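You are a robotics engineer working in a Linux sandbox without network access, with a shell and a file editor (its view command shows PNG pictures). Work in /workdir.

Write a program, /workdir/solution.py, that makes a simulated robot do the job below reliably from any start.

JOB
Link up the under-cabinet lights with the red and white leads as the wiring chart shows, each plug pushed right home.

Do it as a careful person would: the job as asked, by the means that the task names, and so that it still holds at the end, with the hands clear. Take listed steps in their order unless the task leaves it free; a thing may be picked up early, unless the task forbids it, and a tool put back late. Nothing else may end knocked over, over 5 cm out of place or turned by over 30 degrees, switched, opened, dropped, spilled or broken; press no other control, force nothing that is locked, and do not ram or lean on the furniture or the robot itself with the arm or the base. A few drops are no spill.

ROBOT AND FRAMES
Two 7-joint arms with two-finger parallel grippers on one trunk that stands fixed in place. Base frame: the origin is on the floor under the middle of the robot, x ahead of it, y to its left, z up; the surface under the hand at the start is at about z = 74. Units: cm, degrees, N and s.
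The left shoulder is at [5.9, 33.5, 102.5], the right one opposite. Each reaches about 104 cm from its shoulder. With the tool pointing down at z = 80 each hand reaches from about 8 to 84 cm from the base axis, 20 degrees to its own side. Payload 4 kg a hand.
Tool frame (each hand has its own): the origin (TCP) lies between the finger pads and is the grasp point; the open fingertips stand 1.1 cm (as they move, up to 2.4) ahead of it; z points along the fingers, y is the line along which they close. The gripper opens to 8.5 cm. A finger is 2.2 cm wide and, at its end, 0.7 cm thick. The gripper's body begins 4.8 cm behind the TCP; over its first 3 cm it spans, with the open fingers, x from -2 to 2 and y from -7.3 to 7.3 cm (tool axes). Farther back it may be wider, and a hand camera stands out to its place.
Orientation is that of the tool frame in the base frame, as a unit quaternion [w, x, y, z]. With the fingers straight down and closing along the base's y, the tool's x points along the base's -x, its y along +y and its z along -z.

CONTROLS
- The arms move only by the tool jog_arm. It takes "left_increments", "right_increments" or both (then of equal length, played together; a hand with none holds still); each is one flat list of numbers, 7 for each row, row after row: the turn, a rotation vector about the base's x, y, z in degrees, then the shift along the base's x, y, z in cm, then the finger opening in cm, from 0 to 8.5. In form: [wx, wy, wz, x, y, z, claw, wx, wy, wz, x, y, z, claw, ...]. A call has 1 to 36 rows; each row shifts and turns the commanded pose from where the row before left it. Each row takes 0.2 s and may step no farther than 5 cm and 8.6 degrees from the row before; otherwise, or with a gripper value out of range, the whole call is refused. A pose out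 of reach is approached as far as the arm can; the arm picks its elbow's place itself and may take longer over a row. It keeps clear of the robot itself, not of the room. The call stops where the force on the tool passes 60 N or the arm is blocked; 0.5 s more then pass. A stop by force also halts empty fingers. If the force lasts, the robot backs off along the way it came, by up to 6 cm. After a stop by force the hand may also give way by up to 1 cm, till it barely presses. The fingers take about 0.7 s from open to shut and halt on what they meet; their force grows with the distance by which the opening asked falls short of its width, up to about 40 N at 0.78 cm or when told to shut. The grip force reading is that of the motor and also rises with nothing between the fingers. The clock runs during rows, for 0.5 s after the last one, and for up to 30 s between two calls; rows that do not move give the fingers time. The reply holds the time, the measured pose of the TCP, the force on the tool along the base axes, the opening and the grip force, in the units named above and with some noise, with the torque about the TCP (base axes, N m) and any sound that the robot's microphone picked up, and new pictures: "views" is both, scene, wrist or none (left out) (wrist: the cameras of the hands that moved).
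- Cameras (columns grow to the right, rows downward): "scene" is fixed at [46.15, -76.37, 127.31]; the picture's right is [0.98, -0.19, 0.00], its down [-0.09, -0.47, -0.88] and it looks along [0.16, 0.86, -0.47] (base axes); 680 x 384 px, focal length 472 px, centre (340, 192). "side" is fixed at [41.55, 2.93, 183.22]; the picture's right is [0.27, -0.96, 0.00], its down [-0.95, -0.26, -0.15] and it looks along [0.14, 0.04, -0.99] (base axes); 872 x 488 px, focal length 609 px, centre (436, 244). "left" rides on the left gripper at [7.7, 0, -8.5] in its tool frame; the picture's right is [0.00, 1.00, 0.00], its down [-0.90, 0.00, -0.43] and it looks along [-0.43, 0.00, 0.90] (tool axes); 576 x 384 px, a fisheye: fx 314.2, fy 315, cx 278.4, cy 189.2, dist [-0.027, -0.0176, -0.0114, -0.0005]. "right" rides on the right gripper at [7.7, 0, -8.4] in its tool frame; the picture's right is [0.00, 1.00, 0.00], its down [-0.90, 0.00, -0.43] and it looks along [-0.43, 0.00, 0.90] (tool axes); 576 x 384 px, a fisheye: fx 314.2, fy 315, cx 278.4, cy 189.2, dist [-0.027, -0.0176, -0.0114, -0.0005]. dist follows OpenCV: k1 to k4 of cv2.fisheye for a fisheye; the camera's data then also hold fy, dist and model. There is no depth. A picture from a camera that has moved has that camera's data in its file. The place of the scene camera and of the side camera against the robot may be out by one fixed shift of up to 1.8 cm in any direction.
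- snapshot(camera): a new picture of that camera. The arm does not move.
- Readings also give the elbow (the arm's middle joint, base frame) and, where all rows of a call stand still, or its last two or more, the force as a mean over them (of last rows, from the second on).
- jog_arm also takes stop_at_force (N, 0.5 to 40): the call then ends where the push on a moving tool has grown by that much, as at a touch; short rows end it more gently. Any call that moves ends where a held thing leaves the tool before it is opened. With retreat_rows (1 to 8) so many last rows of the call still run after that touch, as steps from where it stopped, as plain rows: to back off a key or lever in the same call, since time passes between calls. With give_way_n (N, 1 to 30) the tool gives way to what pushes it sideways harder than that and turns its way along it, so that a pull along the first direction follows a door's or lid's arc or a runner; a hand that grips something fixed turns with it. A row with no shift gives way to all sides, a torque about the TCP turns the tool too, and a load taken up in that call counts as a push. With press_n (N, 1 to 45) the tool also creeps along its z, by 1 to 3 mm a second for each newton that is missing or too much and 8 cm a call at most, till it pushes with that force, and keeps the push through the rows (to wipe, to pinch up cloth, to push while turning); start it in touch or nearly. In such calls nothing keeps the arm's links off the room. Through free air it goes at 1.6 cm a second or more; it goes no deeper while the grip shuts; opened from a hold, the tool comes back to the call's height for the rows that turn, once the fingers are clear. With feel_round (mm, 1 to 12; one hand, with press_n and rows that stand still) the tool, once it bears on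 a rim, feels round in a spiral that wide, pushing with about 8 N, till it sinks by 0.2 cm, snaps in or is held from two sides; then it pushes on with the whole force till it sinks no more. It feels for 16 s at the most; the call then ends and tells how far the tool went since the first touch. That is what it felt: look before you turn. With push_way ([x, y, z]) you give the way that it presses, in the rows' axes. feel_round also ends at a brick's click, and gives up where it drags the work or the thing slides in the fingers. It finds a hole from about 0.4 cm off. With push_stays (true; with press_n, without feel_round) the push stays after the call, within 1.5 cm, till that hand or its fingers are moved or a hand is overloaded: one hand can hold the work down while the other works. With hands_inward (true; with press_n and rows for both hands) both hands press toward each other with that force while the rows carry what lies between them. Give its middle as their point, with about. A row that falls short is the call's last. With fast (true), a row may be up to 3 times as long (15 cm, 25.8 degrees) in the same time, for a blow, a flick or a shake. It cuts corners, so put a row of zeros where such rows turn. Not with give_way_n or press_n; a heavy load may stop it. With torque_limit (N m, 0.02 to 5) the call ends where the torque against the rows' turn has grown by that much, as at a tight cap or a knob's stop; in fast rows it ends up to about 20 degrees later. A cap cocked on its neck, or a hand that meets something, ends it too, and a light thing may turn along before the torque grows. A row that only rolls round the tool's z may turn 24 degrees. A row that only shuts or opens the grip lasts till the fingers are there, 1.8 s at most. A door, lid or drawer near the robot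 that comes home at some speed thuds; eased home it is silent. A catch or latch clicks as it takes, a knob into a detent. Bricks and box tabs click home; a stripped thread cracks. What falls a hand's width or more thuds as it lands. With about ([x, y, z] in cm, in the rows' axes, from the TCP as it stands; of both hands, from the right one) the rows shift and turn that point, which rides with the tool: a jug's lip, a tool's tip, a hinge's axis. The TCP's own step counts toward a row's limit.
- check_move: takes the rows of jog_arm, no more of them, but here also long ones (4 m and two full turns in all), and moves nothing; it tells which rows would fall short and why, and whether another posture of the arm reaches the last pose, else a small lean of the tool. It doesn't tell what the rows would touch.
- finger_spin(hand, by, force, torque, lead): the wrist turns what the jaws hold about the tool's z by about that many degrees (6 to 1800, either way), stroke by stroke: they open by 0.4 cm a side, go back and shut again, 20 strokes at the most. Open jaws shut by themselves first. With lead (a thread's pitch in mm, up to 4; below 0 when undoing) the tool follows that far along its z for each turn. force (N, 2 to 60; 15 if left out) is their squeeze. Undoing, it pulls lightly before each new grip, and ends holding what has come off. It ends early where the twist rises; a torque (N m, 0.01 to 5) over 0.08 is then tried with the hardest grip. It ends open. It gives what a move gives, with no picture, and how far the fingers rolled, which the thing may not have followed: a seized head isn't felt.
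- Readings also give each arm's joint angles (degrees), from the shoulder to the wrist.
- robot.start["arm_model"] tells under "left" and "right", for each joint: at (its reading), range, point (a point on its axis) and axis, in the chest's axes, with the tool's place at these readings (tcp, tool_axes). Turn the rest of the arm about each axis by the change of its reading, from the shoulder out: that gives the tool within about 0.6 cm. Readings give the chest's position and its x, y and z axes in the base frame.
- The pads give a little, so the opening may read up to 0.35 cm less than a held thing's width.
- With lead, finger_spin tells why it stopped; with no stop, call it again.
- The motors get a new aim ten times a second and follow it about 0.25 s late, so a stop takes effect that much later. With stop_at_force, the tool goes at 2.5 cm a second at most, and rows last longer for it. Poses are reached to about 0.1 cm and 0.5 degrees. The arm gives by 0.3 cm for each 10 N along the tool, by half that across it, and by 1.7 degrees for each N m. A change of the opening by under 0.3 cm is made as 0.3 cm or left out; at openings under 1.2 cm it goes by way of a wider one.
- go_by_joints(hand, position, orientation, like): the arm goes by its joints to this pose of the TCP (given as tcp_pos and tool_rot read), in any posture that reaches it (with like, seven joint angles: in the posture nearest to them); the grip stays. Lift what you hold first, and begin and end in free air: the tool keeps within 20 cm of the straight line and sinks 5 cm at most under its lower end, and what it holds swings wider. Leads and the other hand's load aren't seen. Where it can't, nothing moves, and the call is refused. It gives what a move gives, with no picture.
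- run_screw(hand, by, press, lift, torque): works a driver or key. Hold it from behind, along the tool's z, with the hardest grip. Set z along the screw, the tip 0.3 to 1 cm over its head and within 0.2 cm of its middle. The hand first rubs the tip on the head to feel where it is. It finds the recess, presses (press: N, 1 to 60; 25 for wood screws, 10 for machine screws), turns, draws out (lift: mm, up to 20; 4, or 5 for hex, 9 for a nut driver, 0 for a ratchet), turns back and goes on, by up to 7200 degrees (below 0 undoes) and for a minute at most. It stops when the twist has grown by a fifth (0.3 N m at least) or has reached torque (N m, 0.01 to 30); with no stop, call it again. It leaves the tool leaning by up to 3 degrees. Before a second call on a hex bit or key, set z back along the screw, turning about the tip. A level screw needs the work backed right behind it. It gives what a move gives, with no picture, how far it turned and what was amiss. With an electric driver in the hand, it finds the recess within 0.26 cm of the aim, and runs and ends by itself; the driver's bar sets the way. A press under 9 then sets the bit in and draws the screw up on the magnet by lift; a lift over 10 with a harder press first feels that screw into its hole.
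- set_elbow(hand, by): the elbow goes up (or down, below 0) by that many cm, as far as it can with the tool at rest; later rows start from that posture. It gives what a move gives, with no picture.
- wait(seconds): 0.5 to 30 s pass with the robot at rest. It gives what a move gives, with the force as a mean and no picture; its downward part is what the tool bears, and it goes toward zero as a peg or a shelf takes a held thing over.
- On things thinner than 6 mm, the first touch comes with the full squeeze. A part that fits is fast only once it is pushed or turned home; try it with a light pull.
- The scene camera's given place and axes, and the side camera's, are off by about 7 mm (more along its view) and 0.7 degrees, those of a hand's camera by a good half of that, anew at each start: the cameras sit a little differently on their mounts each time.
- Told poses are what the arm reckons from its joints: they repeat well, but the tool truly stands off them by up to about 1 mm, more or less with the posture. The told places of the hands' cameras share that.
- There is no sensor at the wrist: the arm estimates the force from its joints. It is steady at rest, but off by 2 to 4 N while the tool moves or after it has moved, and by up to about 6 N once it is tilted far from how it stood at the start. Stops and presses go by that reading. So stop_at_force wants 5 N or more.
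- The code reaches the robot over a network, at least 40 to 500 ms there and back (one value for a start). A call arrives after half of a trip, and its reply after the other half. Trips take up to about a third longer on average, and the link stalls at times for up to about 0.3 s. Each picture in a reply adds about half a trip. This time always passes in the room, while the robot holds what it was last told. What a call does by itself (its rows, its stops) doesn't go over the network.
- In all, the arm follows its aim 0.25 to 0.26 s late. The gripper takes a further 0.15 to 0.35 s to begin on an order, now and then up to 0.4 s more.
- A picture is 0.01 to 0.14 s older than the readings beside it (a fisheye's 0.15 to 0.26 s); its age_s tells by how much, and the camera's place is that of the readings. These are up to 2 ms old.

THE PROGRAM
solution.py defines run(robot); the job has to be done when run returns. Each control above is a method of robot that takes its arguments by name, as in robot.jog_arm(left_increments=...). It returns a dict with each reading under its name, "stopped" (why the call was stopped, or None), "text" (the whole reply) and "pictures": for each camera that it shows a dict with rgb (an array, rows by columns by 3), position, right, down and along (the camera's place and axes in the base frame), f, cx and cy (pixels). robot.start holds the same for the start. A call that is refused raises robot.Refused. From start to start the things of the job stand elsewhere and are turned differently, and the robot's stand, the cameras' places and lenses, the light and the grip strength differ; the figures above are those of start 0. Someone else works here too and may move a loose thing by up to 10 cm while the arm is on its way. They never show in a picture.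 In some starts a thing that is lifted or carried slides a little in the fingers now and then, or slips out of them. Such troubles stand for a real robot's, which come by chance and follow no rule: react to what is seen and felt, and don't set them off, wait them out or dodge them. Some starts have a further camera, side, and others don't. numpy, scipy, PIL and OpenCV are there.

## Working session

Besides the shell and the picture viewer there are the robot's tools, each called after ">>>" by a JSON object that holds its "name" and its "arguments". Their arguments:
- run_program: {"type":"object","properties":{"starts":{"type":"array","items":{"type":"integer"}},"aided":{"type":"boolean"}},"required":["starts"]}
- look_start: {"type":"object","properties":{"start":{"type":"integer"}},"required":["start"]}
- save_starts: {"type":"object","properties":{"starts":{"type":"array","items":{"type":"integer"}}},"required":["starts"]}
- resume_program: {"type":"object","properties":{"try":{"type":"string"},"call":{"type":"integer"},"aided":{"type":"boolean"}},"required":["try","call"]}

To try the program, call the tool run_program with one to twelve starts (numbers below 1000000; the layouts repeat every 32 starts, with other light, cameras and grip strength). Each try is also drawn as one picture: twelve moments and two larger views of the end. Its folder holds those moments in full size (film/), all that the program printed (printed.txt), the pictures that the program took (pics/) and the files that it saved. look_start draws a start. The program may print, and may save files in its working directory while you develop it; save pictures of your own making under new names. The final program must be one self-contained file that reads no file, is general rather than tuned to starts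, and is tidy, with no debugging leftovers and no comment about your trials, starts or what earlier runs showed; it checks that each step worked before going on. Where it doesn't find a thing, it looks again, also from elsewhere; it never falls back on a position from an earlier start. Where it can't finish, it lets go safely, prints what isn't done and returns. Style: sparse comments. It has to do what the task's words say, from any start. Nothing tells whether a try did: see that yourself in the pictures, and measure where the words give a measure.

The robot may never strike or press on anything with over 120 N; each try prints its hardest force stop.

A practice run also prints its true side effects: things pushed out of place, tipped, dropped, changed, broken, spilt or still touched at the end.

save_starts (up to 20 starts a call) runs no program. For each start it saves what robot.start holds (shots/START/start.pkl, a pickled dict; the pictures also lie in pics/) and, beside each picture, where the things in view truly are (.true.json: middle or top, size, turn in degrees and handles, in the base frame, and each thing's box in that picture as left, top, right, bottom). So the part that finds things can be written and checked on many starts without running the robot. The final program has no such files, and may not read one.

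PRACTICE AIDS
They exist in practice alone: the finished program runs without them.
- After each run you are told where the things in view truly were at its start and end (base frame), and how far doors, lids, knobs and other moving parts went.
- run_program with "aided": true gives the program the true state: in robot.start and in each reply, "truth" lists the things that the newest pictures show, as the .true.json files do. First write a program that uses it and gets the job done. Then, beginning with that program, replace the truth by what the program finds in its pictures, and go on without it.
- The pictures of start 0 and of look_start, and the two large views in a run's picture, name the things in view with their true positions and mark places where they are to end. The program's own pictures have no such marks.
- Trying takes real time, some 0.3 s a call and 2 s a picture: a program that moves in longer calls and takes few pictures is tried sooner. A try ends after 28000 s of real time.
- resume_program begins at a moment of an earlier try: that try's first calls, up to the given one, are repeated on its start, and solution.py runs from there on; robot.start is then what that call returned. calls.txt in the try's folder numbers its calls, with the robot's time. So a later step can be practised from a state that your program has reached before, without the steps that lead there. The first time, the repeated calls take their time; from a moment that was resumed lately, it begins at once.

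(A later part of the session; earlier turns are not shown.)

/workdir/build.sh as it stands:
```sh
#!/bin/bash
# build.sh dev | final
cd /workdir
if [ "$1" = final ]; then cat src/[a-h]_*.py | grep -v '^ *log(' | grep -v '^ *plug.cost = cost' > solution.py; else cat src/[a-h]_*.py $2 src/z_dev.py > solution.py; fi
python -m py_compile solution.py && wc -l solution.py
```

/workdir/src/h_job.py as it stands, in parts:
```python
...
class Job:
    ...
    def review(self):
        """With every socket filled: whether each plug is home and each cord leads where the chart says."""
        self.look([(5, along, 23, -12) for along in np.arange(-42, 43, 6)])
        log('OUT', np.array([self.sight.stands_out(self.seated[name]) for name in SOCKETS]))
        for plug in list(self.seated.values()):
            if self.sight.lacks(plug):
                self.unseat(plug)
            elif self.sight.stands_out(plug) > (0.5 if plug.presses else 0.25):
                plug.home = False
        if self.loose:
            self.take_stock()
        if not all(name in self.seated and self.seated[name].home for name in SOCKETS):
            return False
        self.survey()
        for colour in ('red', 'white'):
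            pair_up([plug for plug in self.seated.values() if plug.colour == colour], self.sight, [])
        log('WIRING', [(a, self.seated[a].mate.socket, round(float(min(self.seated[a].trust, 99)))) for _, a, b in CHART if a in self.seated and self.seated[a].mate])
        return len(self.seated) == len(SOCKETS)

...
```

>>> {"name": "run_program", "arguments": {"starts": [33,34,36]}}

```text
start 33: the program ran to its end; ended at 1058 s after 443 calls; force stops 0; side effects: none; picture: runs/010_start33/film.png
truly, at the start (base frame, cm): link lead middle [54.8, 38.7, 74.2]; barrel plug middle [66.0, 37.5, 74.6], turned -109.0 degrees; barrel plug middle [64.4, 32.9, 74.6], turned -109.0 degrees; link lead middle [47.5, 20.1, 74.2]; barrel plug middle [57.8, 24.4, 74.6], turned -80.0 degrees; barrel plug middle [58.6, 19.7, 74.6], turned -80.0 degrees; link lead middle [56.8, 15.0, 74.2]; barrel plug middle [68.0, 15.9, 74.6], turned -98.0 degrees; barrel plug middle [67.3, 11.1, 74.6], turned -98.0 degrees; link lead middle [51.8, -0.8, 74.2]; barrel plug middle [62.0, 3.9, 74.6], turned -74.0 degrees; barrel plug middle [63.1, -0.7, 74.6], turned -78.0 degrees; link lead middle [55.6, -8.5, 74.2]; barrel plug middle [66.8, -8.5, 74.6], turned -96.0 degrees; barrel plug middle [65.7, -13.1, 74.6], turned -104.0 degrees; link lead middle [46.6, -15.2, 74.2]
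truly, at the end (base frame, cm): link lead middle [60.6, 31.4, 76.1]; barrel plug middle [71.4, 34.5, 78.1], turned -90.0 degrees; barrel plug middle [71.4, 28.8, 78.1], turned -90.0 degrees; link lead middle [60.6, 22.3, 76.1]; barrel plug middle [71.4, 25.2, 78.1], turned -90.0 degrees; barrel plug middle [71.4, 20.0, 78.1], turned -90.0 degrees; link lead middle [63.7, 2.3, 77.0]; barrel plug middle [71.4, 16.4, 78.1], turned -89.0 degrees; barrel plug middle [71.4, -11.8, 78.1], turned -89.0 degrees; link lead middle [61.1, 2.5, 76.0]; barrel plug middle [71.4, 9.8, 78.1], turned -90.0 degrees; barrel plug middle [71.4, -4.6, 78.1], turned -90.0 degrees; link lead middle [60.8, -3.0, 76.0]; barrel plug middle [71.4, 1.8, 78.1], turned -90.0 degrees; barrel plug middle [71.4, -8.2, 78.1], turned -90.0 degrees; link lead middle [60.8, -20.2, 76.1]
All seven leads are plugged in.

start 34: the program ran to its end; ended at 1020 s after 419 calls; force stops 0; side effects: none; picture: runs/010_start34/film.png
truly, at the start (base frame, cm): link lead middle [56.2, 30.1, 74.2]; barrel plug middle [67.2, 32.2, 74.6], turned -92.0 degrees; barrel plug middle [67.1, 27.4, 74.6], turned -92.0 degrees; link lead middle [46.3, 18.0, 74.2]; barrel plug middle [56.8, 14.1, 74.6], turned -123.0 degrees; barrel plug middle [54.2, 10.1, 74.6], turned -123.0 degrees; link lead middle [50.7, 6.4, 74.2]; barrel plug middle [61.7, 8.3, 74.6], turned -92.0 degrees; barrel plug middle [61.5, 3.5, 74.6], turned -92.0 degrees; link lead middle [52.1, -1.0, 74.2]; barrel plug middle [63.3, -2.4, 74.6], turned -110.0 degrees; barrel plug middle [61.6, -6.9, 74.6], turned -110.0 degrees; link lead middle [54.4, -18.5, 74.2]; barrel plug middle [65.5, -19.6, 74.6], turned -108.0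 degrees; barrel plug middle [64.1, -24.1, 74.6], turned -108.0 degrees; link lead middle [45.7, -31.4, 74.2]
truly, at the end (base frame, cm): link lead middle [60.6, 21.4, 76.1]; barrel plug middle [71.4, 24.5, 78.1], turned -90.0 degrees; barrel plug middle [71.4, 18.8, 78.1], turned -90.0 degrees; link lead middle [60.6, 12.9, 76.1]; barrel plug middle [71.4, 15.2, 78.1], turned -90.0 degrees; barrel plug middle [71.4, 10.0, 78.1], turned -90.0 degrees; link lead middle [63.7, -7.7, 77.0]; barrel plug middle [71.4, 6.4, 78.1], turned -90.0 degrees; barrel plug middle [71.4, -21.8, 78.1], turned -90.0 degrees; link lead middle [61.1, -7.3, 76.0]; barrel plug middle [71.4, -0.2, 78.1], turned -90.0 degrees; barrel plug middle [71.4, -14.6, 78.1], turned -90.0 degrees; link lead middle [60.8, -13.0, 76.0]; barrel plug middle [71.4, -8.2, 78.1], turned -90.0 degrees; barrel plug middle [71.4, -18.2, 78.1], turned -90.0 degrees; link lead middle [60.7, -30.5, 76.2]
All seven leads are plugged in.

start 36: the program ran to its end; ended at 1004 s after 421 calls; force stops 0; side effects: none; picture: runs/010_start36/film.png
truly, at the start (base frame, cm): link lead middle [49.1, 38.1, 74.2]; barrel plug middle [58.1, 44.6, 74.6], turned -66.0 degrees; barrel plug middle [60.1, 40.2, 74.6], turned -66.0 degrees; link lead middle [56.7, 31.6, 74.2]; barrel plug middle [66.7, 36.6, 74.6], turned -76.0 degrees; barrel plug middle [67.9, 31.9, 74.6], turned -76.0 degrees; link lead middle [48.0, 17.1, 74.2]; barrel plug middle [59.0, 19.0, 74.6], turned -93.0 degrees; barrel plug middle [58.8, 14.2, 74.6], turned -93.0 degrees; link lead middle [55.4, 7.8, 74.3]; barrel plug middle [65.0, 12.0, 74.6], turned -83.0 degrees; barrel plug middle [67.2, 7.4, 74.6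], turned -87.0 degrees; link lead middle [54.4, 4.2, 74.3]; barrel plug middle [65.5, 1.2, 74.6], turned -112.0 degrees; barrel plug middle [62.8, -2.6, 74.6], turned -117.0 degrees; link lead middle [49.2, -14.2, 74.2]
truly, at the end (base frame, cm): link lead middle [60.6, 36.4, 76.1]; barrel plug middle [71.3, 39.5, 78.1], turned -90.0 degrees; barrel plug middle [71.3, 33.8, 78.1], turned -90.0 degrees; link lead middle [60.6, 27.3, 76.1]; barrel plug middle [71.3, 30.2, 78.1], turned -90.0 degrees; barrel plug middle [71.3, 25.0, 78.1], turned -90.0 degrees; link lead middle [63.6, 7.3, 77.0]; barrel plug middle [71.3, 21.4, 78.1], turned -89.0 degrees; barrel plug middle [71.4, -6.7, 78.1], turned -91.0 degrees; link lead middle [61.1, 7.6, 76.0]; barrel plug middle [71.4, 14.8, 78.1], turned -90.0 degrees; barrel plug middle [71.4, 0.4, 78.1], turned -90.0 degrees; link lead middle [63.7, 2.1, 77.8]; barrel plug middle [71.3, 6.8, 78.2], turned -88.0 degrees; barrel plug middle [71.3, -3.2, 78.1], turned -90.0 degrees; link lead middle [60.8, -15.3, 76.1]
All seven leads are plugged in.
```

```bash
cd /workdir; ./ev.sh 010; grep -h " OUT \[" runs/010_*/log.txt; cp -r src old/src010
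```

```text
010_start33 [443 1058] ....... 232:DRAG ....... OUT -0.08..0.05 WIRING ok 32
010_start34 [419 1020] ............. 372:FELT 0.15 . OUT -0.08..0.02 WIRING ok 35
010_start36 [421 1004] ..... 187:FELT 0.09 ......... OUT -0.05..0.07 WIRING ok 34
[75 198] CONNECT driver OUT [66.18, 37.21, 74.68] 9.27 0.0 best 0.0
[197 486] CONNECT dimmer OUT [67.93, 15.84, 74.68] -8.79 0.0 best 0.0
[298 722] CONNECT sensor OUT [58.95, 27.13, 74.68] 55.42 0.0 best 0.37
[417 984] OUT [-0.03, -0.0, -0.0, -0.0, -0.0, -0.08, -0.0, -0.03, -0.03, 0.02, -0.0, 0.05, -0.03, -0.0]
[131 340] CONNECT driver OUT [67.38, 32.06, 74.64] 19.27 0.0 best 0.0
[243 600] CONNECT dimmer OUT [61.73, 8.42, 74.64] -0.54 -0.0 best 0.0
[291 718] CONNECT sensor OUT [56.75, 14.2, 74.64] -31.57 0.0 best 0.0
[393 946] OUT [0.02, -0.0, -0.0, 0.02, 0.02, -0.03, -0.0, -0.05, -0.05, -0.0, -0.03, -0.08, -0.05, -0.08]
[76 200] CONNECT sensor OUT [66.77, 36.46, 74.63] 17.91 0.0 best 0.0
[123 307] CONNECT driver OUT [58.46, 44.59, 74.63] 45.66 0.0 best 0.0
[197 479] CONNECT dimmer OUT [59.04, 18.87, 74.63] -1.8 -0.0 best 0.0
[395 933] OUT [0.05, 0.05, -0.0, -0.0, -0.0, -0.05, -0.0, -0.05, -0.03, -0.0, -0.05, 0.07, -0.03, -0.03]
```

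View /workdir/runs/010_start36/film.png

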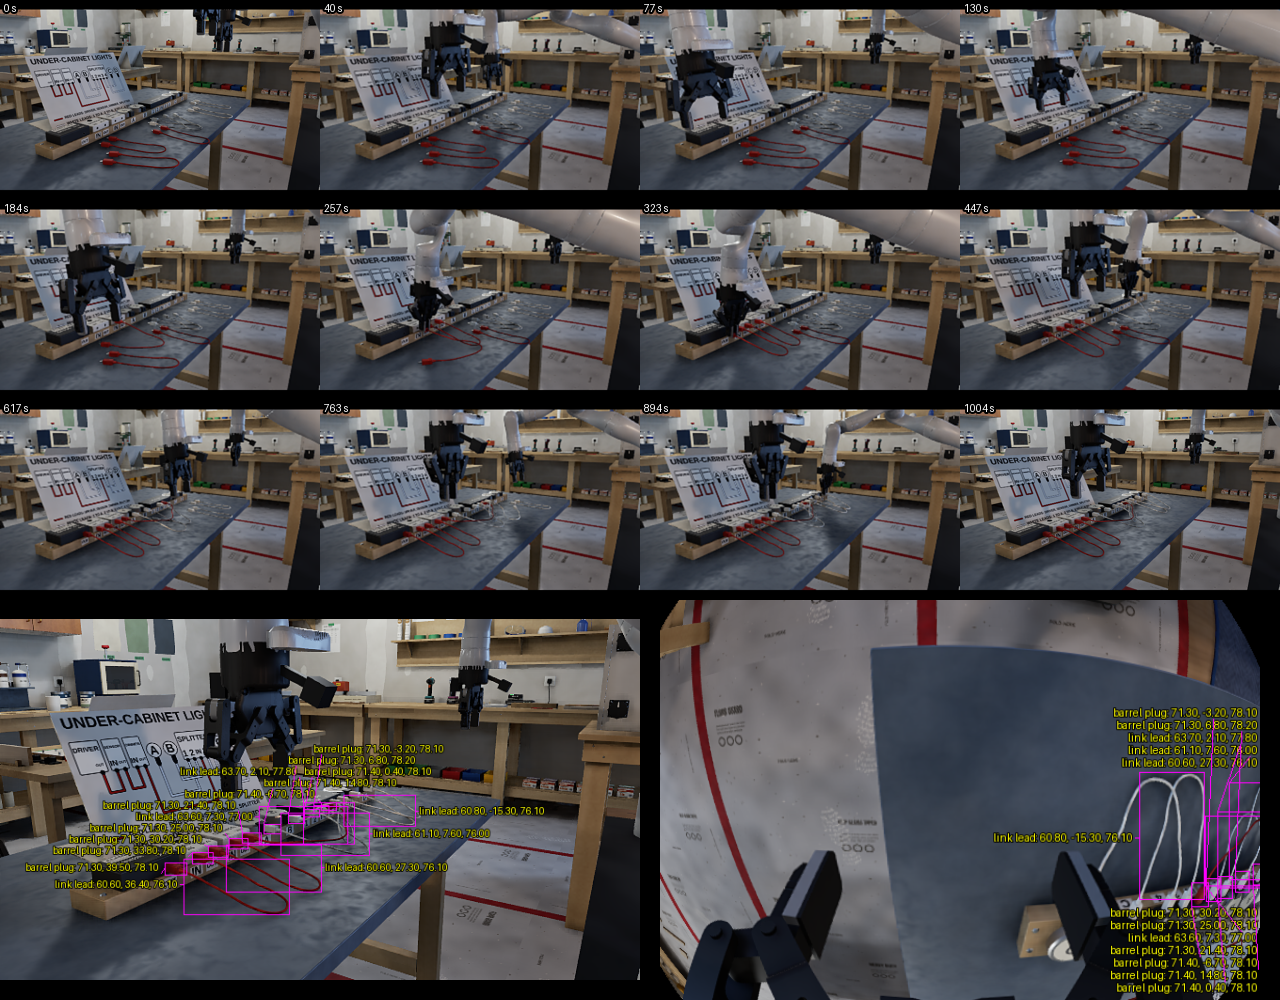

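```bash
cd /workdir; sed -i 's/(0.5 if plug.presses else 0.25)/(0.35 if plug.presses else 0.17)/' src/h_job.py; ./build.sh dev
```

```text
1272 solution.py
```

>>> {"name": "run_program", "arguments": {"starts": [37,38,40,41,43,44,45,46,47,48,49,50]}}

```text
start 37: the program did not end by itself; ended at 104 s after 42 calls; force stops 0; side effects: none; picture: runs/011_start37/film.png
truly, at the start (base frame, cm): link lead middle [53.1, 32.8, 74.4]; barrel plug middle [63.1, 39.2, 74.6], turned -68.0 degrees; barrel plug middle [63.7, 33.4, 74.6], turned -67.0 degrees; link lead middle [52.3, 30.8, 74.4]; barrel plug middle [63.6, 29.3, 74.7], turned -105.0 degrees; barrel plug middle [61.5, 24.9, 74.6], turned -115.0 degrees; link lead middle [47.1, 11.8, 74.2]; barrel plug middle [58.1, 13.8, 74.6], turned -92.0 degrees; barrel plug middle [57.9, 9.0, 74.6], turned -92.0 degrees; link lead middle [52.1, -4.9, 74.2]; barrel plug middle [60.8, 2.1, 74.6], turned -64.0 degrees; barrel plug middle [62.9, -2.2, 74.6], turned -64.0 degrees; link lead middle [56.4, -14.0, 74.4]; barrel plug middle [65.8, -8.3, 74.6], turned -79.0 degrees; barrel plug middle [67.7, -13.0, 74.6], turned -70.0 degrees; link lead middle [53.7, -16.8, 74.5]
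truly, at the end (base frame, cm): link lead middle [53.1, 32.8, 74.4]; barrel plug middle [63.1, 39.2, 74.6], turned -68.0 degrees; barrel plug middle [63.7, 33.4, 74.6], turned -67.0 degrees; link lead middle [52.3, 30.8, 74.4]; barrel plug middle [63.6, 29.3, 74.7], turned -105.0 degrees; barrel plug middle [61.5, 24.9, 74.6], turned -115.0 degrees; link lead middle [47.1, 11.8, 74.2]; barrel plug middle [58.1, 13.8, 74.6], turned -92.0 degrees; barrel plug middle [57.9, 9.0, 74.6], turned -92.0 degrees; link lead middle [52.1, -4.9, 74.2]; barrel plug middle [60.8, 2.1, 74.6], turned -64.0 degrees; barrel plug middle [62.9, -2.2, 74.6], turned -64.0 degrees; link lead middle [56.4, -14.0, 74.4]; barrel plug middle [65.8, -8.3, 74.6], turned -79.0 degrees; barrel plug middle [67.7, -13.0, 74.6], turned -70.0 degrees; link lead middle [53.7, -16.8, 74.5]

start 38: the program ran to its end; ended at 1380 s after 445 calls; force stops 0; side effects: none; picture: runs/011_start38/film.png
truly, at the start (base frame, cm): link lead middle [50.8, 30.7, 74.4]; barrel plug middle [60.7, 36.1, 74.6], turned -73.0 degrees; barrel plug middle [61.9, 31.5, 74.6], turned -74.0 degrees; link lead middle [46.0, 23.8, 74.3]; barrel plug middle [56.2, 19.4, 74.6], turned -124.0 degrees; barrel plug middle [53.5, 15.4, 74.6], turned -127.0 degrees; link lead middle [54.0, 6.7, 74.2]; barrel plug middle [64.5, 10.2, 74.6], turned -82.0 degrees; barrel plug middle [65.2, 5.4, 74.6], turned -82.0 degrees; link lead middle [52.5, -1.8, 74.2]; barrel plug middle [63.7, -2.7, 74.6], turned -109.0 degrees; barrel plug middle [62.1, -7.2, 74.6], turned -109.0 degrees; link lead middle [53.8, -16.4, 74.2]; barrel plug middle [64.0, -11.7, 74.6], turned -75.0 degrees; barrel plug middle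 [64.8, -16.0, 74.6], turned -84.0 degrees; link lead middle [46.4, -22.4, 74.3]
truly, at the end (base frame, cm): link lead middle [60.7, 25.9, 76.1]; barrel plug middle [71.4, 29.5, 78.1], turned -90.0 degrees; barrel plug middle [71.4, 23.8, 78.1], turned -90.0 degrees; link lead middle [60.8, 19.2, 76.2]; barrel plug middle [71.3, 20.2, 78.1], turned -90.0 degrees; barrel plug middle [71.4, 15.0, 78.1], turned -89.0 degrees; link lead middle [63.8, -3.0, 77.1]; barrel plug middle [71.4, 11.4, 78.1], turned -89.0 degrees; barrel plug middle [71.4, -16.8, 78.1], turned -90.0 degrees; link lead middle [61.1, -2.4, 76.0]; barrel plug middle [71.4, 4.8, 78.1], turned -90.0 degrees; barrel plug middle [71.4, -9.6, 78.1], turned -90.0 degrees; link lead middle [60.8, -8.1, 76.0]; barrel plug middle [71.4, -3.2, 78.1], turned -90.0 degrees; barrel plug middle [71.4, -13.2, 78.1], turned -90.0 degrees; link lead middle [60.8, -25.2, 76.0]
All seven leads are plugged in.

start 40: the program ran to its end; ended at 1234 s after 422 calls; force stops 0; side effects: none; picture: runs/011_start40/film.png
truly, at the start (base frame, cm): link lead middle [46.4, 33.6, 74.3]; barrel plug middle [56.0, 39.4, 74.6], turned -71.0 degrees; barrel plug middle [57.5, 34.9, 74.7], turned -73.0 degrees; link lead middle [52.7, 30.0, 74.2]; barrel plug middle [63.7, 27.6, 74.6], turned -114.0 degrees; barrel plug middle [61.7, 23.3, 74.6], turned -115.0 degrees; link lead middle [52.2, 12.4, 74.4]; barrel plug middle [61.8, 18.6, 74.6], turned -68.0 degrees; barrel plug middle [63.1, 13.9, 74.7], turned -69.0 degrees; link lead middle [57.6, 8.0, 74.2]; barrel plug middle [68.1, 4.1, 74.6], turned -121.0 degrees; barrel plug middle [65.5, 0.2, 74.6], turned -123.0 degrees; link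 lead middle [48.0, -5.6, 74.2]; barrel plug middle [59.1, -4.4, 74.6], turned -96.0 degrees; barrel plug middle [58.6, -9.2, 74.6], turned -96.0 degrees; link lead middle [49.6, -19.1, 74.2]
truly, at the end (base frame, cm): link lead middle [60.6, 31.4, 76.1]; barrel plug middle [71.4, 34.5, 78.1], turned -90.0 degrees; barrel plug middle [71.3, 28.8, 78.1], turned -90.0 degrees; link lead middle [60.6, 22.4, 76.1]; barrel plug middle [71.4, 25.2, 78.1], turned -90.0 degrees; barrel plug middle [71.4, 20.0, 78.1], turned -90.0 degrees; link lead middle [63.6, 2.3, 77.0]; barrel plug middle [71.4, 16.4, 78.1], turned -89.0 degrees; barrel plug middle [71.4, -11.7, 78.1], turned -91.0 degrees; link lead middle [61.0, -1.7, 76.1]; barrel plug middle [71.4, 1.8, 78.1], turned -90.0 degrees; barrel plug middle [71.4, -8.2, 78.1], turned -90.0 degrees; link lead middle [61.2, 1.3, 76.1]; barrel plug middle [71.3, 9.8, 78.1], turned -89.0 degrees; barrel plug middle [71.4, -4.6, 78.1], turned -90.0 degrees; link lead middle [60.8, -20.3, 76.0]
All seven leads are plugged in.

start 41: the program ran to its end; ended at 1333 s after 507 calls; force stops 0; side effects: none; picture: runs/011_start41/film.png
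truly, at the start (base frame, cm): link lead middle [57.1, 52.5, 74.2]; barrel plug middle [67.7, 48.7, 74.6], turned -122.0 degrees; barrel plug middle [65.2, 44.7, 74.6], turned -122.0 degrees; link lead middle [52.1, 32.0, 74.2]; barrel plug middle [62.4, 36.4, 74.6], turned -79.0 degrees; barrel plug middle [63.3, 31.7, 74.6], turned -79.0 degrees; link lead middle [50.9, 17.7, 74.3]; barrel plug middle [58.8, 25.3, 74.6], turned -60.0 degrees; barrel plug middle [61.6, 21.6, 74.6], turned -59.0 degrees; link lead middle [51.0, 12.6, 74.3]; barrel plug middle [62.0, 15.0, 74.6], turned -84.0 degrees; barrel plug middle [61.8, 11.8, 74.6], turned -89.0 degrees; link lead middle [56.2, -4.6, 74.2]; barrel plug middle [64.9, 2.4, 74.6], turned -64.0 degrees; barrel plug middle [67.1, -1.9, 74.6], turned -64.0 degrees; link lead middle [54.7, -13.5, 74.4]
truly, at the end (base frame, cm): link lead middle [60.6, 41.4, 76.1]; barrel plug middle [71.4, 44.5, 78.1], turned -90.0 degrees; barrel plug middle [71.4, 38.8, 78.1], turned -90.0 degrees; link lead middle [60.6, 32.3, 76.1]; barrel plug middle [71.4, 35.2, 78.1], turned -90.0 degrees; barrel plug middle [71.4, 30.0, 78.1], turned -90.0 degrees; link lead middle [63.6, 12.3, 77.1]; barrel plug middle [71.4, 26.4, 78.1], turned -89.0 degrees; barrel plug middle [71.3, -1.8, 78.2], turned -90.0 degrees; link lead middle [61.1, 12.8, 76.0]; barrel plug middle [71.4, 19.8, 78.1], turned -90.0 degrees; barrel plug middle [71.4, 5.4, 78.1], turned -90.0 degrees; link lead middle [60.7, 6.9, 76.1]; barrel plug middle [71.4, 11.8, 78.1], turned -90.0 degrees; barrel plug middle [71.3, 1.8, 78.2], turned -90.0 degrees; link lead middle [60.8, -10.3, 76.0]
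All seven leads are plugged in.

start 43: the program did not end by itself; ended at 127 s after 49 calls; force stops 0; side effects: none; picture: runs/011_start43/film.png
truly, at the start (base frame, cm): link lead middle [54.0, 36.0, 74.3]; barrel plug middle [62.6, 43.2, 74.6], turned -62.0 degrees; barrel plug middle [64.8, 39.0, 74.6], turned -64.0 degrees; link lead middle [50.7, 31.0, 74.4]; barrel plug middle [61.9, 33.0, 74.7], turned -89.0 degrees; barrel plug middle [61.3, 28.4, 74.6], turned -95.0 degrees; link lead middle [51.2, 23.4, 74.4]; barrel plug middle [61.4, 18.8, 74.6], turned -127.0 degrees; barrel plug middle [58.6, 14.9, 74.6], turned -127.0 degrees; link lead middle [53.4, 4.2, 74.2]; barrel plug middle [63.8, 8.4, 74.6], turned -81.0 degrees; barrel plug middle [64.6, 3.6, 74.6], turned -81.0 degrees; link lead middle [55.1, -6.4, 74.2]; barrel plug middle [65.1, -1.7, 74.6], turned -73.0 degrees; barrel plug middle [66.5, -6.3, 74.6], turned -73.0 degrees; link lead middle [43.8, -15.1, 74.2]
truly, at the end (base frame, cm): link lead middle [54.0, 36.0, 74.3]; barrel plug middle [62.6, 43.2, 74.6], turned -62.0 degrees; barrel plug middle [64.8, 39.0, 74.6], turned -64.0 degrees; link lead middle [50.7, 31.0, 74.4]; barrel plug middle [61.9, 33.0, 74.7], turned -89.0 degrees; barrel plug middle [61.3, 28.4, 74.6], turned -95.0 degrees; link lead middle [51.2, 23.4, 74.4]; barrel plug middle [61.4, 18.8, 74.6], turned -127.0 degrees; barrel plug middle [58.6, 14.9, 74.6], turned -127.0 degrees; link lead middle [53.4, 4.2, 74.2]; barrel plug middle [63.8, 8.4, 74.6], turned -81.0 degrees; barrel plug middle [64.6, 3.6, 74.6], turned -81.0 degrees; link lead middle [55.1, -6.4, 74.2]; barrel plug middle [65.1, -1.7, 74.6], turned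 -73.0 degrees; barrel plug middle [66.5, -6.3, 74.6], turned -73.0 degrees; link lead middle [43.8, -15.1, 74.2]

start 44: the program ran to its end; ended at 1272 s after 450 calls; force stops 0; side effects: none; picture: runs/011_start44/film.png
truly, at the start (base frame, cm): link lead middle [56.5, 36.0, 74.2]; barrel plug middle [65.6, 42.6, 74.6], turned -65.0 degrees; barrel plug middle [67.5, 38.2, 74.6], turned -66.0 degrees; link lead middle [50.4, 29.6, 74.3]; barrel plug middle [61.6, 28.3, 74.6], turned -104.0 degrees; barrel plug middle [60.3, 25.2, 74.6], turned -105.0 degrees; link lead middle [56.9, 16.3, 74.2]; barrel plug middle [68.0, 17.9, 74.6], turned -94.0 degrees; barrel plug middle [67.6, 13.2, 74.6], turned -94.0 degrees; link lead middle [56.1, 0.7, 74.4]; barrel plug middle [65.8, 5.5, 74.6], turned -75.0 degrees; barrel plug middle [67.5, 1.1, 74.6], turned -82.0 degrees; link lead middle [54.0, -4.1, 74.2]; barrel plug middle [65.0, -5.7, 74.6], turned -107.0 degrees; barrel plug middle [63.4, -10.1, 74.6], turned -110.0 degrees; link lead middle [49.1, -23.4, 74.2]
truly, at the end (base frame, cm): link lead middle [63.8, 26.8, 77.0]; barrel plug middle [71.3, 34.5, 78.1], turned -90.0 degrees; barrel plug middle [71.3, 28.8, 78.2], turned -90.0 degrees; link lead middle [60.7, 22.4, 76.0]; barrel plug middle [71.3, 25.2, 78.1], turned -90.0 degrees; barrel plug middle [71.4, 20.0, 78.1], turned -90.0 degrees; link lead middle [63.7, 2.3, 77.0]; barrel plug middle [71.4, 16.4, 78.1], turned -89.0 degrees; barrel plug middle [71.4, -11.8, 78.1], turned -90.0 degrees; link lead middle [60.9, -2.1, 76.0]; barrel plug middle [71.4, 1.8, 78.1], turned -90.0 degrees; barrel plug middle [71.4, -8.2, 78.1], turned -91.0 degrees; link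 lead middle [61.3, 1.0, 76.2]; barrel plug middle [71.4, 9.8, 78.1], turned -89.0 degrees; barrel plug middle [71.4, -4.6, 78.1], turned -90.0 degrees; link lead middle [60.8, -20.5, 76.0]
All seven leads are plugged in.

start 45: the program did not end by itself; ended at 116 s after 42 calls; force stops 0; side effects: none; picture: runs/011_start45/film.png
truly, at the start (base frame, cm): link lead middle [50.4, 37.8, 74.3]; barrel plug middle [61.6, 39.7, 74.6], turned -89.0 degrees; barrel plug middle [61.1, 35.8, 74.6], turned -92.0 degrees; link lead middle [50.5, 33.5, 74.3]; barrel plug middle [61.4, 31.4, 74.6], turned -116.0 degrees; barrel plug middle [59.7, 26.9, 74.6], turned -107.0 degrees; link lead middle [56.6, 19.9, 74.2]; barrel plug middle [67.7, 18.2, 74.6], turned -111.0 degrees; barrel plug middle [65.9, 13.7, 74.6], turned -111.0 degrees; link lead middle [53.2, 12.2, 74.2]; barrel plug middle [63.9, 8.9, 74.6], turned -120.0 degrees; barrel plug middle [61.5, 4.7, 74.6], turned -120.0 degrees; link lead middle [49.8, -12.9, 74.2]; barrel plug middle [58.6, -6.0, 74.6], turned -64.0 degrees; barrel plug middle [60.7, -10.3, 74.6], turned -64.0 degrees; link lead middle [55.4, -22.3, 74.2]
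truly, at the end (base frame, cm): link lead middle [50.4, 37.8, 74.3]; barrel plug middle [61.6, 39.7, 74.6], turned -89.0 degrees; barrel plug middle [61.1, 35.8, 74.6], turned -92.0 degrees; link lead middle [50.5, 33.5, 74.3]; barrel plug middle [61.4, 31.4, 74.6], turned -116.0 degrees; barrel plug middle [59.7, 26.9, 74.6], turned -107.0 degrees; link lead middle [56.6, 19.9, 74.2]; barrel plug middle [67.7, 18.2, 74.6], turned -111.0 degrees; barrel plug middle [65.9, 13.7, 74.6], turned -111.0 degrees; link lead middle [53.2, 12.2, 74.2]; barrel plug middle [63.9, 8.9, 74.6], turned -120.0 degrees; barrel plug middle [61.5, 4.7, 74.6], turned -120.0 degrees; link lead middle [49.8, -12.9, 74.2]; barrel plug middle [58.6, -6.0, 74.6], turned -64.0 degrees; barrel plug middle [60.7, -10.3, 74.6], turned -64.0 degrees; link lead middle [55.4, -22.3, 74.2]

start 46: the program did not end by itself; ended at 111 s after 42 calls; force stops 0; side effects: none; picture: runs/011_start46/film.png
truly, at the start (base frame, cm): link lead middle [56.7, 32.3, 74.2]; barrel plug middle [66.7, 37.4, 74.6], turned -75.0 degrees; barrel plug middle [67.9, 32.8, 74.6], turned -75.0 degrees; link lead middle [57.3, 24.0, 74.2]; barrel plug middle [67.9, 27.5, 74.6], turned -84.0 degrees; barrel plug middle [68.5, 22.8, 74.6], turned -84.0 degrees; link lead middle [53.9, 13.2, 74.2]; barrel plug middle [65.0, 14.9, 74.6], turned -94.0 degrees; barrel plug middle [64.7, 10.1, 74.6], turned -94.0 degrees; link lead middle [51.8, -2.8, 74.2]; barrel plug middle [61.7, 2.4, 74.6], turned -75.0 degrees; barrel plug middle [63.0, -2.2, 74.6], turned -75.0 degrees; link lead middle [49.2, -12.0, 74.2]; barrel plug middle [59.4, -7.3, 74.6], turned -78.0 degrees; barrel plug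 middle [60.4, -12.0, 74.6], turned -78.0 degrees; link lead middle [53.8, -23.5, 74.2]
truly, at the end (base frame, cm): link lead middle [56.7, 32.3, 74.2]; barrel plug middle [66.7, 37.4, 74.6], turned -75.0 degrees; barrel plug middle [67.9, 32.8, 74.6], turned -75.0 degrees; link lead middle [57.3, 24.0, 74.2]; barrel plug middle [67.9, 27.5, 74.6], turned -84.0 degrees; barrel plug middle [68.5, 22.8, 74.6], turned -84.0 degrees; link lead middle [53.9, 13.2, 74.2]; barrel plug middle [65.0, 14.9, 74.6], turned -94.0 degrees; barrel plug middle [64.7, 10.1, 74.6], turned -94.0 degrees; link lead middle [51.8, -2.8, 74.2]; barrel plug middle [61.7, 2.4, 74.6], turned -75.0 degrees; barrel plug middle [63.0, -2.2, 74.6], turned -75.0 degrees; link lead middle [49.2, -12.0, 74.2]; barrel plug middle [59.4, -7.3, 74.6], turned -78.0 degrees; barrel plug middle [60.4, -12.0, 74.6], turned -78.0 degrees; link lead middle [53.8, -23.5, 74.2]

start 47: the program ran to its end; ended at 1433 s after 498 calls; force stops 0; side effects: none; picture: runs/011_start47/film.png
truly, at the start (base frame, cm): link lead middle [46.1, 27.5, 74.2]; barrel plug middle [56.9, 30.3, 74.6], turned -88.0 degrees; barrel plug middle [57.1, 25.6, 74.6], turned -85.0 degrees; link lead middle [53.5, 20.8, 74.2]; barrel plug middle [63.3, 26.1, 74.6], turned -70.0 degrees; barrel plug middle [64.6, 21.6, 74.6], turned -74.0 degrees; link lead middle [52.1, 7.7, 74.3]; barrel plug middle [60.1, 15.4, 74.6], turned -58.0 degrees; barrel plug middle [62.7, 11.4, 74.6], turned -61.0 degrees; link lead middle [53.9, 2.6, 74.3]; barrel plug middle [65.1, 4.0, 74.6], turned -95.0 degrees; barrel plug middle [64.5, -0.8, 74.6], turned -96.0 degrees; link lead middle [51.8, -5.2, 74.2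]; barrel plug middle [62.4, -8.5, 74.6], turned -120.0 degrees; barrel plug middle [60.1, -12.7, 74.6], turned -120.0 degrees; link lead middle [54.2, -23.5, 74.3]
truly, at the end (base frame, cm): link lead middle [60.7, 32.0, 76.1]; barrel plug middle [71.4, 34.5, 78.1], turned -90.0 degrees; barrel plug middle [71.4, 28.8, 78.1], turned -90.0 degrees; link lead middle [60.6, 22.3, 76.1]; barrel plug middle [71.4, 25.2, 78.1], turned -90.0 degrees; barrel plug middle [71.4, 20.0, 78.1], turned -90.0 degrees; link lead middle [66.2, 0.7, 77.5]; barrel plug middle [71.4, 16.4, 78.1], turned -89.0 degrees; barrel plug middle [71.4, -11.8, 78.1], turned -91.0 degrees; link lead middle [61.1, 2.9, 76.0]; barrel plug middle [71.4, 9.8, 78.1], turned -90.0 degrees; barrel plug middle [71.4, -4.6, 78.1], turned -91.0 degrees; link lead middle [60.8, -3.2, 76.0]; barrel plug middle [71.4, 1.8, 78.1], turned -90.0 degrees; barrel plug middle [71.4, -8.2, 78.1], turned -90.0 degrees; link lead middle [60.8, -20.4, 76.0]
All seven leads are plugged in.

start 48: the program ran to its end; ended at 1308 s after 445 calls; force stops 0; side effects: none; picture: runs/011_start48/film.png
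truly, at the start (base frame, cm): link lead middle [56.4, 47.3, 74.2]; barrel plug middle [66.8, 43.4, 74.6], turned -123.0 degrees; barrel plug middle [64.2, 39.3, 74.6], turned -123.0 degrees; link lead middle [50.1, 24.9, 74.2]; barrel plug middle [61.3, 25.5, 74.6], turned -99.0 degrees; barrel plug middle [60.5, 20.7, 74.6], turned -99.0 degrees; link lead middle [56.9, 17.3, 74.2]; barrel plug middle [68.2, 19.6, 74.6], turned -98.0 degrees; barrel plug middle [67.5, 14.9, 74.6], turned -98.0 degrees; link lead middle [52.3, 4.2, 74.2]; barrel plug middle [63.3, 6.3, 74.6], turned -89.0 degrees; barrel plug middle [63.3, 1.5, 74.6], turned -89.0 degrees; link lead middle [45.8, -1.5, 74.3]; barrel plug middle [55.3, 4.9, 74.7], turned -73.0 degrees; barrel plug middle [57.2, -1.8, 74.6], turned -77.0 degrees; link lead middle [50.7, -18.7, 74.2]
truly, at the end (base frame, cm): link lead middle [61.7, 29.7, 75.9]; barrel plug middle [71.4, 34.5, 78.1], turned -89.0 degrees; barrel plug middle [71.4, 28.8, 78.1], turned -90.0 degrees; link lead middle [60.6, 22.9, 76.1]; barrel plug middle [71.4, 25.2, 78.1], turned -90.0 degrees; barrel plug middle [71.4, 20.0, 78.1], turned -90.0 degrees; link lead middle [63.8, 1.6, 77.0]; barrel plug middle [71.4, 16.4, 78.1], turned -90.0 degrees; barrel plug middle [71.4, -11.8, 78.1], turned -91.0 degrees; link lead middle [61.0, -1.9, 76.0]; barrel plug middle [71.4, 1.8, 78.1], turned -90.0 degrees; barrel plug middle [71.4, -8.2, 78.1], turned -91.0 degrees; link lead middle [63.2, 0.6, 78.7]; barrel plug middle [71.3, 9.7, 78.1], turned -87.0 degrees; barrel plug middle [71.4, -4.6, 78.1], turned -89.0 degrees; link lead middle [60.7, -20.5, 76.1]
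All seven leads are plugged in.

start 49: the program ran to its end; ended at 2173 s after 800 calls; force stops 0; side effects: none; picture: runs/011_start49/film.png
truly, at the start (base frame, cm): link lead middle [56.2, 31.2, 74.2]; barrel plug middle [67.1, 34.0, 74.6], turned -88.0 degrees; barrel plug middle [67.3, 29.2, 74.6], turned -88.0 degrees; link lead middle [57.2, 13.3, 74.2]; barrel plug middle [67.6, 17.2, 74.6], turned -82.0 degrees; barrel plug middle [68.3, 12.5, 74.6], turned -82.0 degrees; link lead middle [54.7, 0.8, 74.2]; barrel plug middle [65.1, 4.8, 74.6], turned -81.0 degrees; barrel plug middle [65.9, 0.0, 74.6], turned -81.0 degrees; link lead middle [54.0, -12.4, 74.2]; barrel plug middle [63.4, -6.4, 74.6], turned -70.0 degrees; barrel plug middle [65.1, -10.9, 74.6], turned -70.0 degrees; link lead middle [50.9, -22.7, 74.4]; barrel plug middle [62.1, -19.9, 74.6], turned -89.0 degrees; barrel plug middle [61.5, -24.7, 74.6], turned -89.0 degrees; link lead middle [50.0, -28.7, 74.3]
truly, at the end (base frame, cm): link lead middle [61.5, 19.5, 76.2]; barrel plug middle [71.4, 24.5, 78.1], turned -89.0 degrees; barrel plug middle [71.4, 18.8, 78.1], turned -90.0 degrees; link lead middle [60.6, 12.6, 76.3]; barrel plug middle [71.3, 15.2, 78.2], turned -90.0 degrees; barrel plug middle [71.3, 10.0, 78.2], turned -90.0 degrees; link lead middle [63.7, -7.5, 76.1]; barrel plug middle [71.4, 6.4, 78.1], turned -89.0 degrees; barrel plug middle [71.1, -21.7, 78.1], turned -93.0 degrees; link lead middle [69.9, -14.3, 78.4]; barrel plug middle [71.3, -0.3, 78.1], turned -85.0 degrees; barrel plug middle [71.4, -14.7, 78.1], turned -87.0 degrees; link lead middle [66.2, -17.6, 77.2]; barrel plug middle [71.3, -8.2, 78.1], turned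 -90.0 degrees; barrel plug middle [71.3, -18.2, 78.0], turned -90.0 degrees; link lead middle [60.8, -30.7, 76.1]
All seven leads are plugged in.

start 50: the program did not end by itself; ended at 113 s after 43 calls; force stops 0; side effects: none; picture: runs/011_start50/film.png
truly, at the start (base frame, cm): link lead middle [54.5, 36.9, 74.2]; barrel plug middle [65.7, 36.8, 74.6], turned -103.0 degrees; barrel plug middle [64.7, 32.1, 74.6], turned -103.0 degrees; link lead middle [51.3, 15.8, 74.3]; barrel plug middle [58.7, 22.6, 74.6], turned -68.0 degrees; barrel plug middle [63.0, 19.3, 74.6], turned -66.0 degrees; link lead middle [52.2, 10.8, 74.3]; barrel plug middle [63.1, 8.7, 74.6], turned -112.0 degrees; barrel plug middle [61.4, 4.2, 74.6], turned -113.0 degrees; link lead middle [53.1, -5.1, 74.3]; barrel plug middle [63.7, -0.6, 74.6], turned -76.0 degrees; barrel plug middle [64.1, -5.5, 74.6], turned -83.0 degrees; link lead middle [53.9, -11.9, 74.4]; barrel plug middle [64.8, -11.7, 74.6], turned -99.0 degrees; barrel plug middle [64.5, -16.3, 74.6], turned -100.0 degrees; link lead middle [53.0, -25.2, 74.2]
truly, at the end (base frame, cm): link lead middle [54.5, 36.9, 74.2]; barrel plug middle [65.7, 36.8, 74.6], turned -103.0 degrees; barrel plug middle [64.7, 32.1, 74.6], turned -103.0 degrees; link lead middle [51.3, 15.8, 74.3]; barrel plug middle [58.7, 22.6, 74.6], turned -68.0 degrees; barrel plug middle [63.0, 19.3, 74.6], turned -66.0 degrees; link lead middle [52.2, 10.8, 74.3]; barrel plug middle [63.1, 8.7, 74.6], turned -112.0 degrees; barrel plug middle [61.4, 4.2, 74.6], turned -113.0 degrees; link lead middle [53.1, -5.1, 74.3]; barrel plug middle [63.7, -0.6, 74.6], turned -76.0 degrees; barrel plug middle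 [64.1, -5.5, 74.6], turned -83.0 degrees; link lead middle [53.9, -11.9, 74.4]; barrel plug middle [64.8, -11.7, 74.6], turned -99.0 degrees; barrel plug middle [64.5, -16.3, 74.6], turned -100.0 degrees; link lead middle [53.0, -25.2, 74.2]
```

```bash
cd /workdir; ./ev.sh 011; for s in 37 43 45 46 50; do tail -n1 runs/011_start$s/log.txt | cut -c1-120; cat runs/011_start$s/printed.txt | tail -n 3; done; free -m; cat /sys/fs/cgroup/memory.max /sys/fs/cgroup/memory.events /sys/fs/cgroup/memory.peak 2>/dev/null; dmesg 2>/dev/null | grep -i -E "oom|kill" | tail -n 5; df -h /workdir | tail -n1; du -sh runs
```

```text
011_start37 [42 104] 
011_start38 [445 1380] ..... 184:FELT 0.54 188:blocked .... 278:DRAG ..... OUT -0.9..0.05 WIRING ok 26
011_start40 [422 1234] .............. OUT -0.08..0.05 WIRING ok 28
011_start41 [507 1333] ...... 216:DRAG 242:DRAG 255:T ... 364:FELT 0.08 ..... OUT -0.13..0.07 WIRING ok 32
011_start43 [49 127] 
011_start44 [450 1272] .......... 301:FELT 0.79 305:blocked . 327:DRAG 359:FELT 0.07 ... OUT -0.13..0.12 WIRING ok 26
011_start45 [42 116] 
011_start46 [42 111] 
011_start47 [498 1433] .. 99:T ...... 235:T ... 321:DRAG .. 396:DRAG 413:T . OUT -0.1..0.02 WIRING ok 25
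011_start48 [445 1308] ............. 371:PUT . OUT -0.1..0.07 WIRING ok 24
011_start49 [800 2173]  59:FELT 0.05 . 92:FELT 0.11 ...... 242:DRAG 262:T 287:T 312:T 330:DRAG 368:DRAG 406:DRAG 437:MISSED 457:NOT_THERE 487:DRAG 524:FELT 0.63 .. 558:T 599:FELT 0.38 604:nosnap 604:PRESS_splitter_IN 619:blocked . 661:DRAG .. 738:FELT 0.34 743:blocked 743:nosnap 743:PRESS_splitter_4 OUT -0.13..0.2 WIRING ok 36
011_start50 [43 113] 
[42 104] SIGHT 23 
[49 127] left go [62.05, 0.71, 89.48, 0.03, 13.61, 0.0] off [-0.07, -0.05, -0.02, -0.14, 0.28, 0.01] F [0.8, -0.8, -0.5]
[42 116] pairs [(61.2, 35.8, 3, 14), (61.4, 31.5, 4, 14), (67.7, 18.2, 5, 99), (61.7, 39.7, 0, 14), (59.7, 26.9, 1, 14),
[42 111] found [('r', 66.5, 37.42, 0.65, 17.35, 0.04), ('r', 67.76, 32.79, 0.65, 13.87, 0.04), ('r', 67.78, 27.55, 0.65,
[43 113] pairs [(62.9, 19.3, 1, 74), (58.7, 22.5, 0, 74), (64.7, 32.1, 5, 96), (61.4, 4.2, 4, 74), (63.2, 8.6, 3, 74), (
               total        used        free      shared  buff/cache   available
Mem:            3984         333        3679          13         192        3651
Swap:              0           0           0
/dev/vda        252G  3.5G   78G   5% /
1.9G	runs
```

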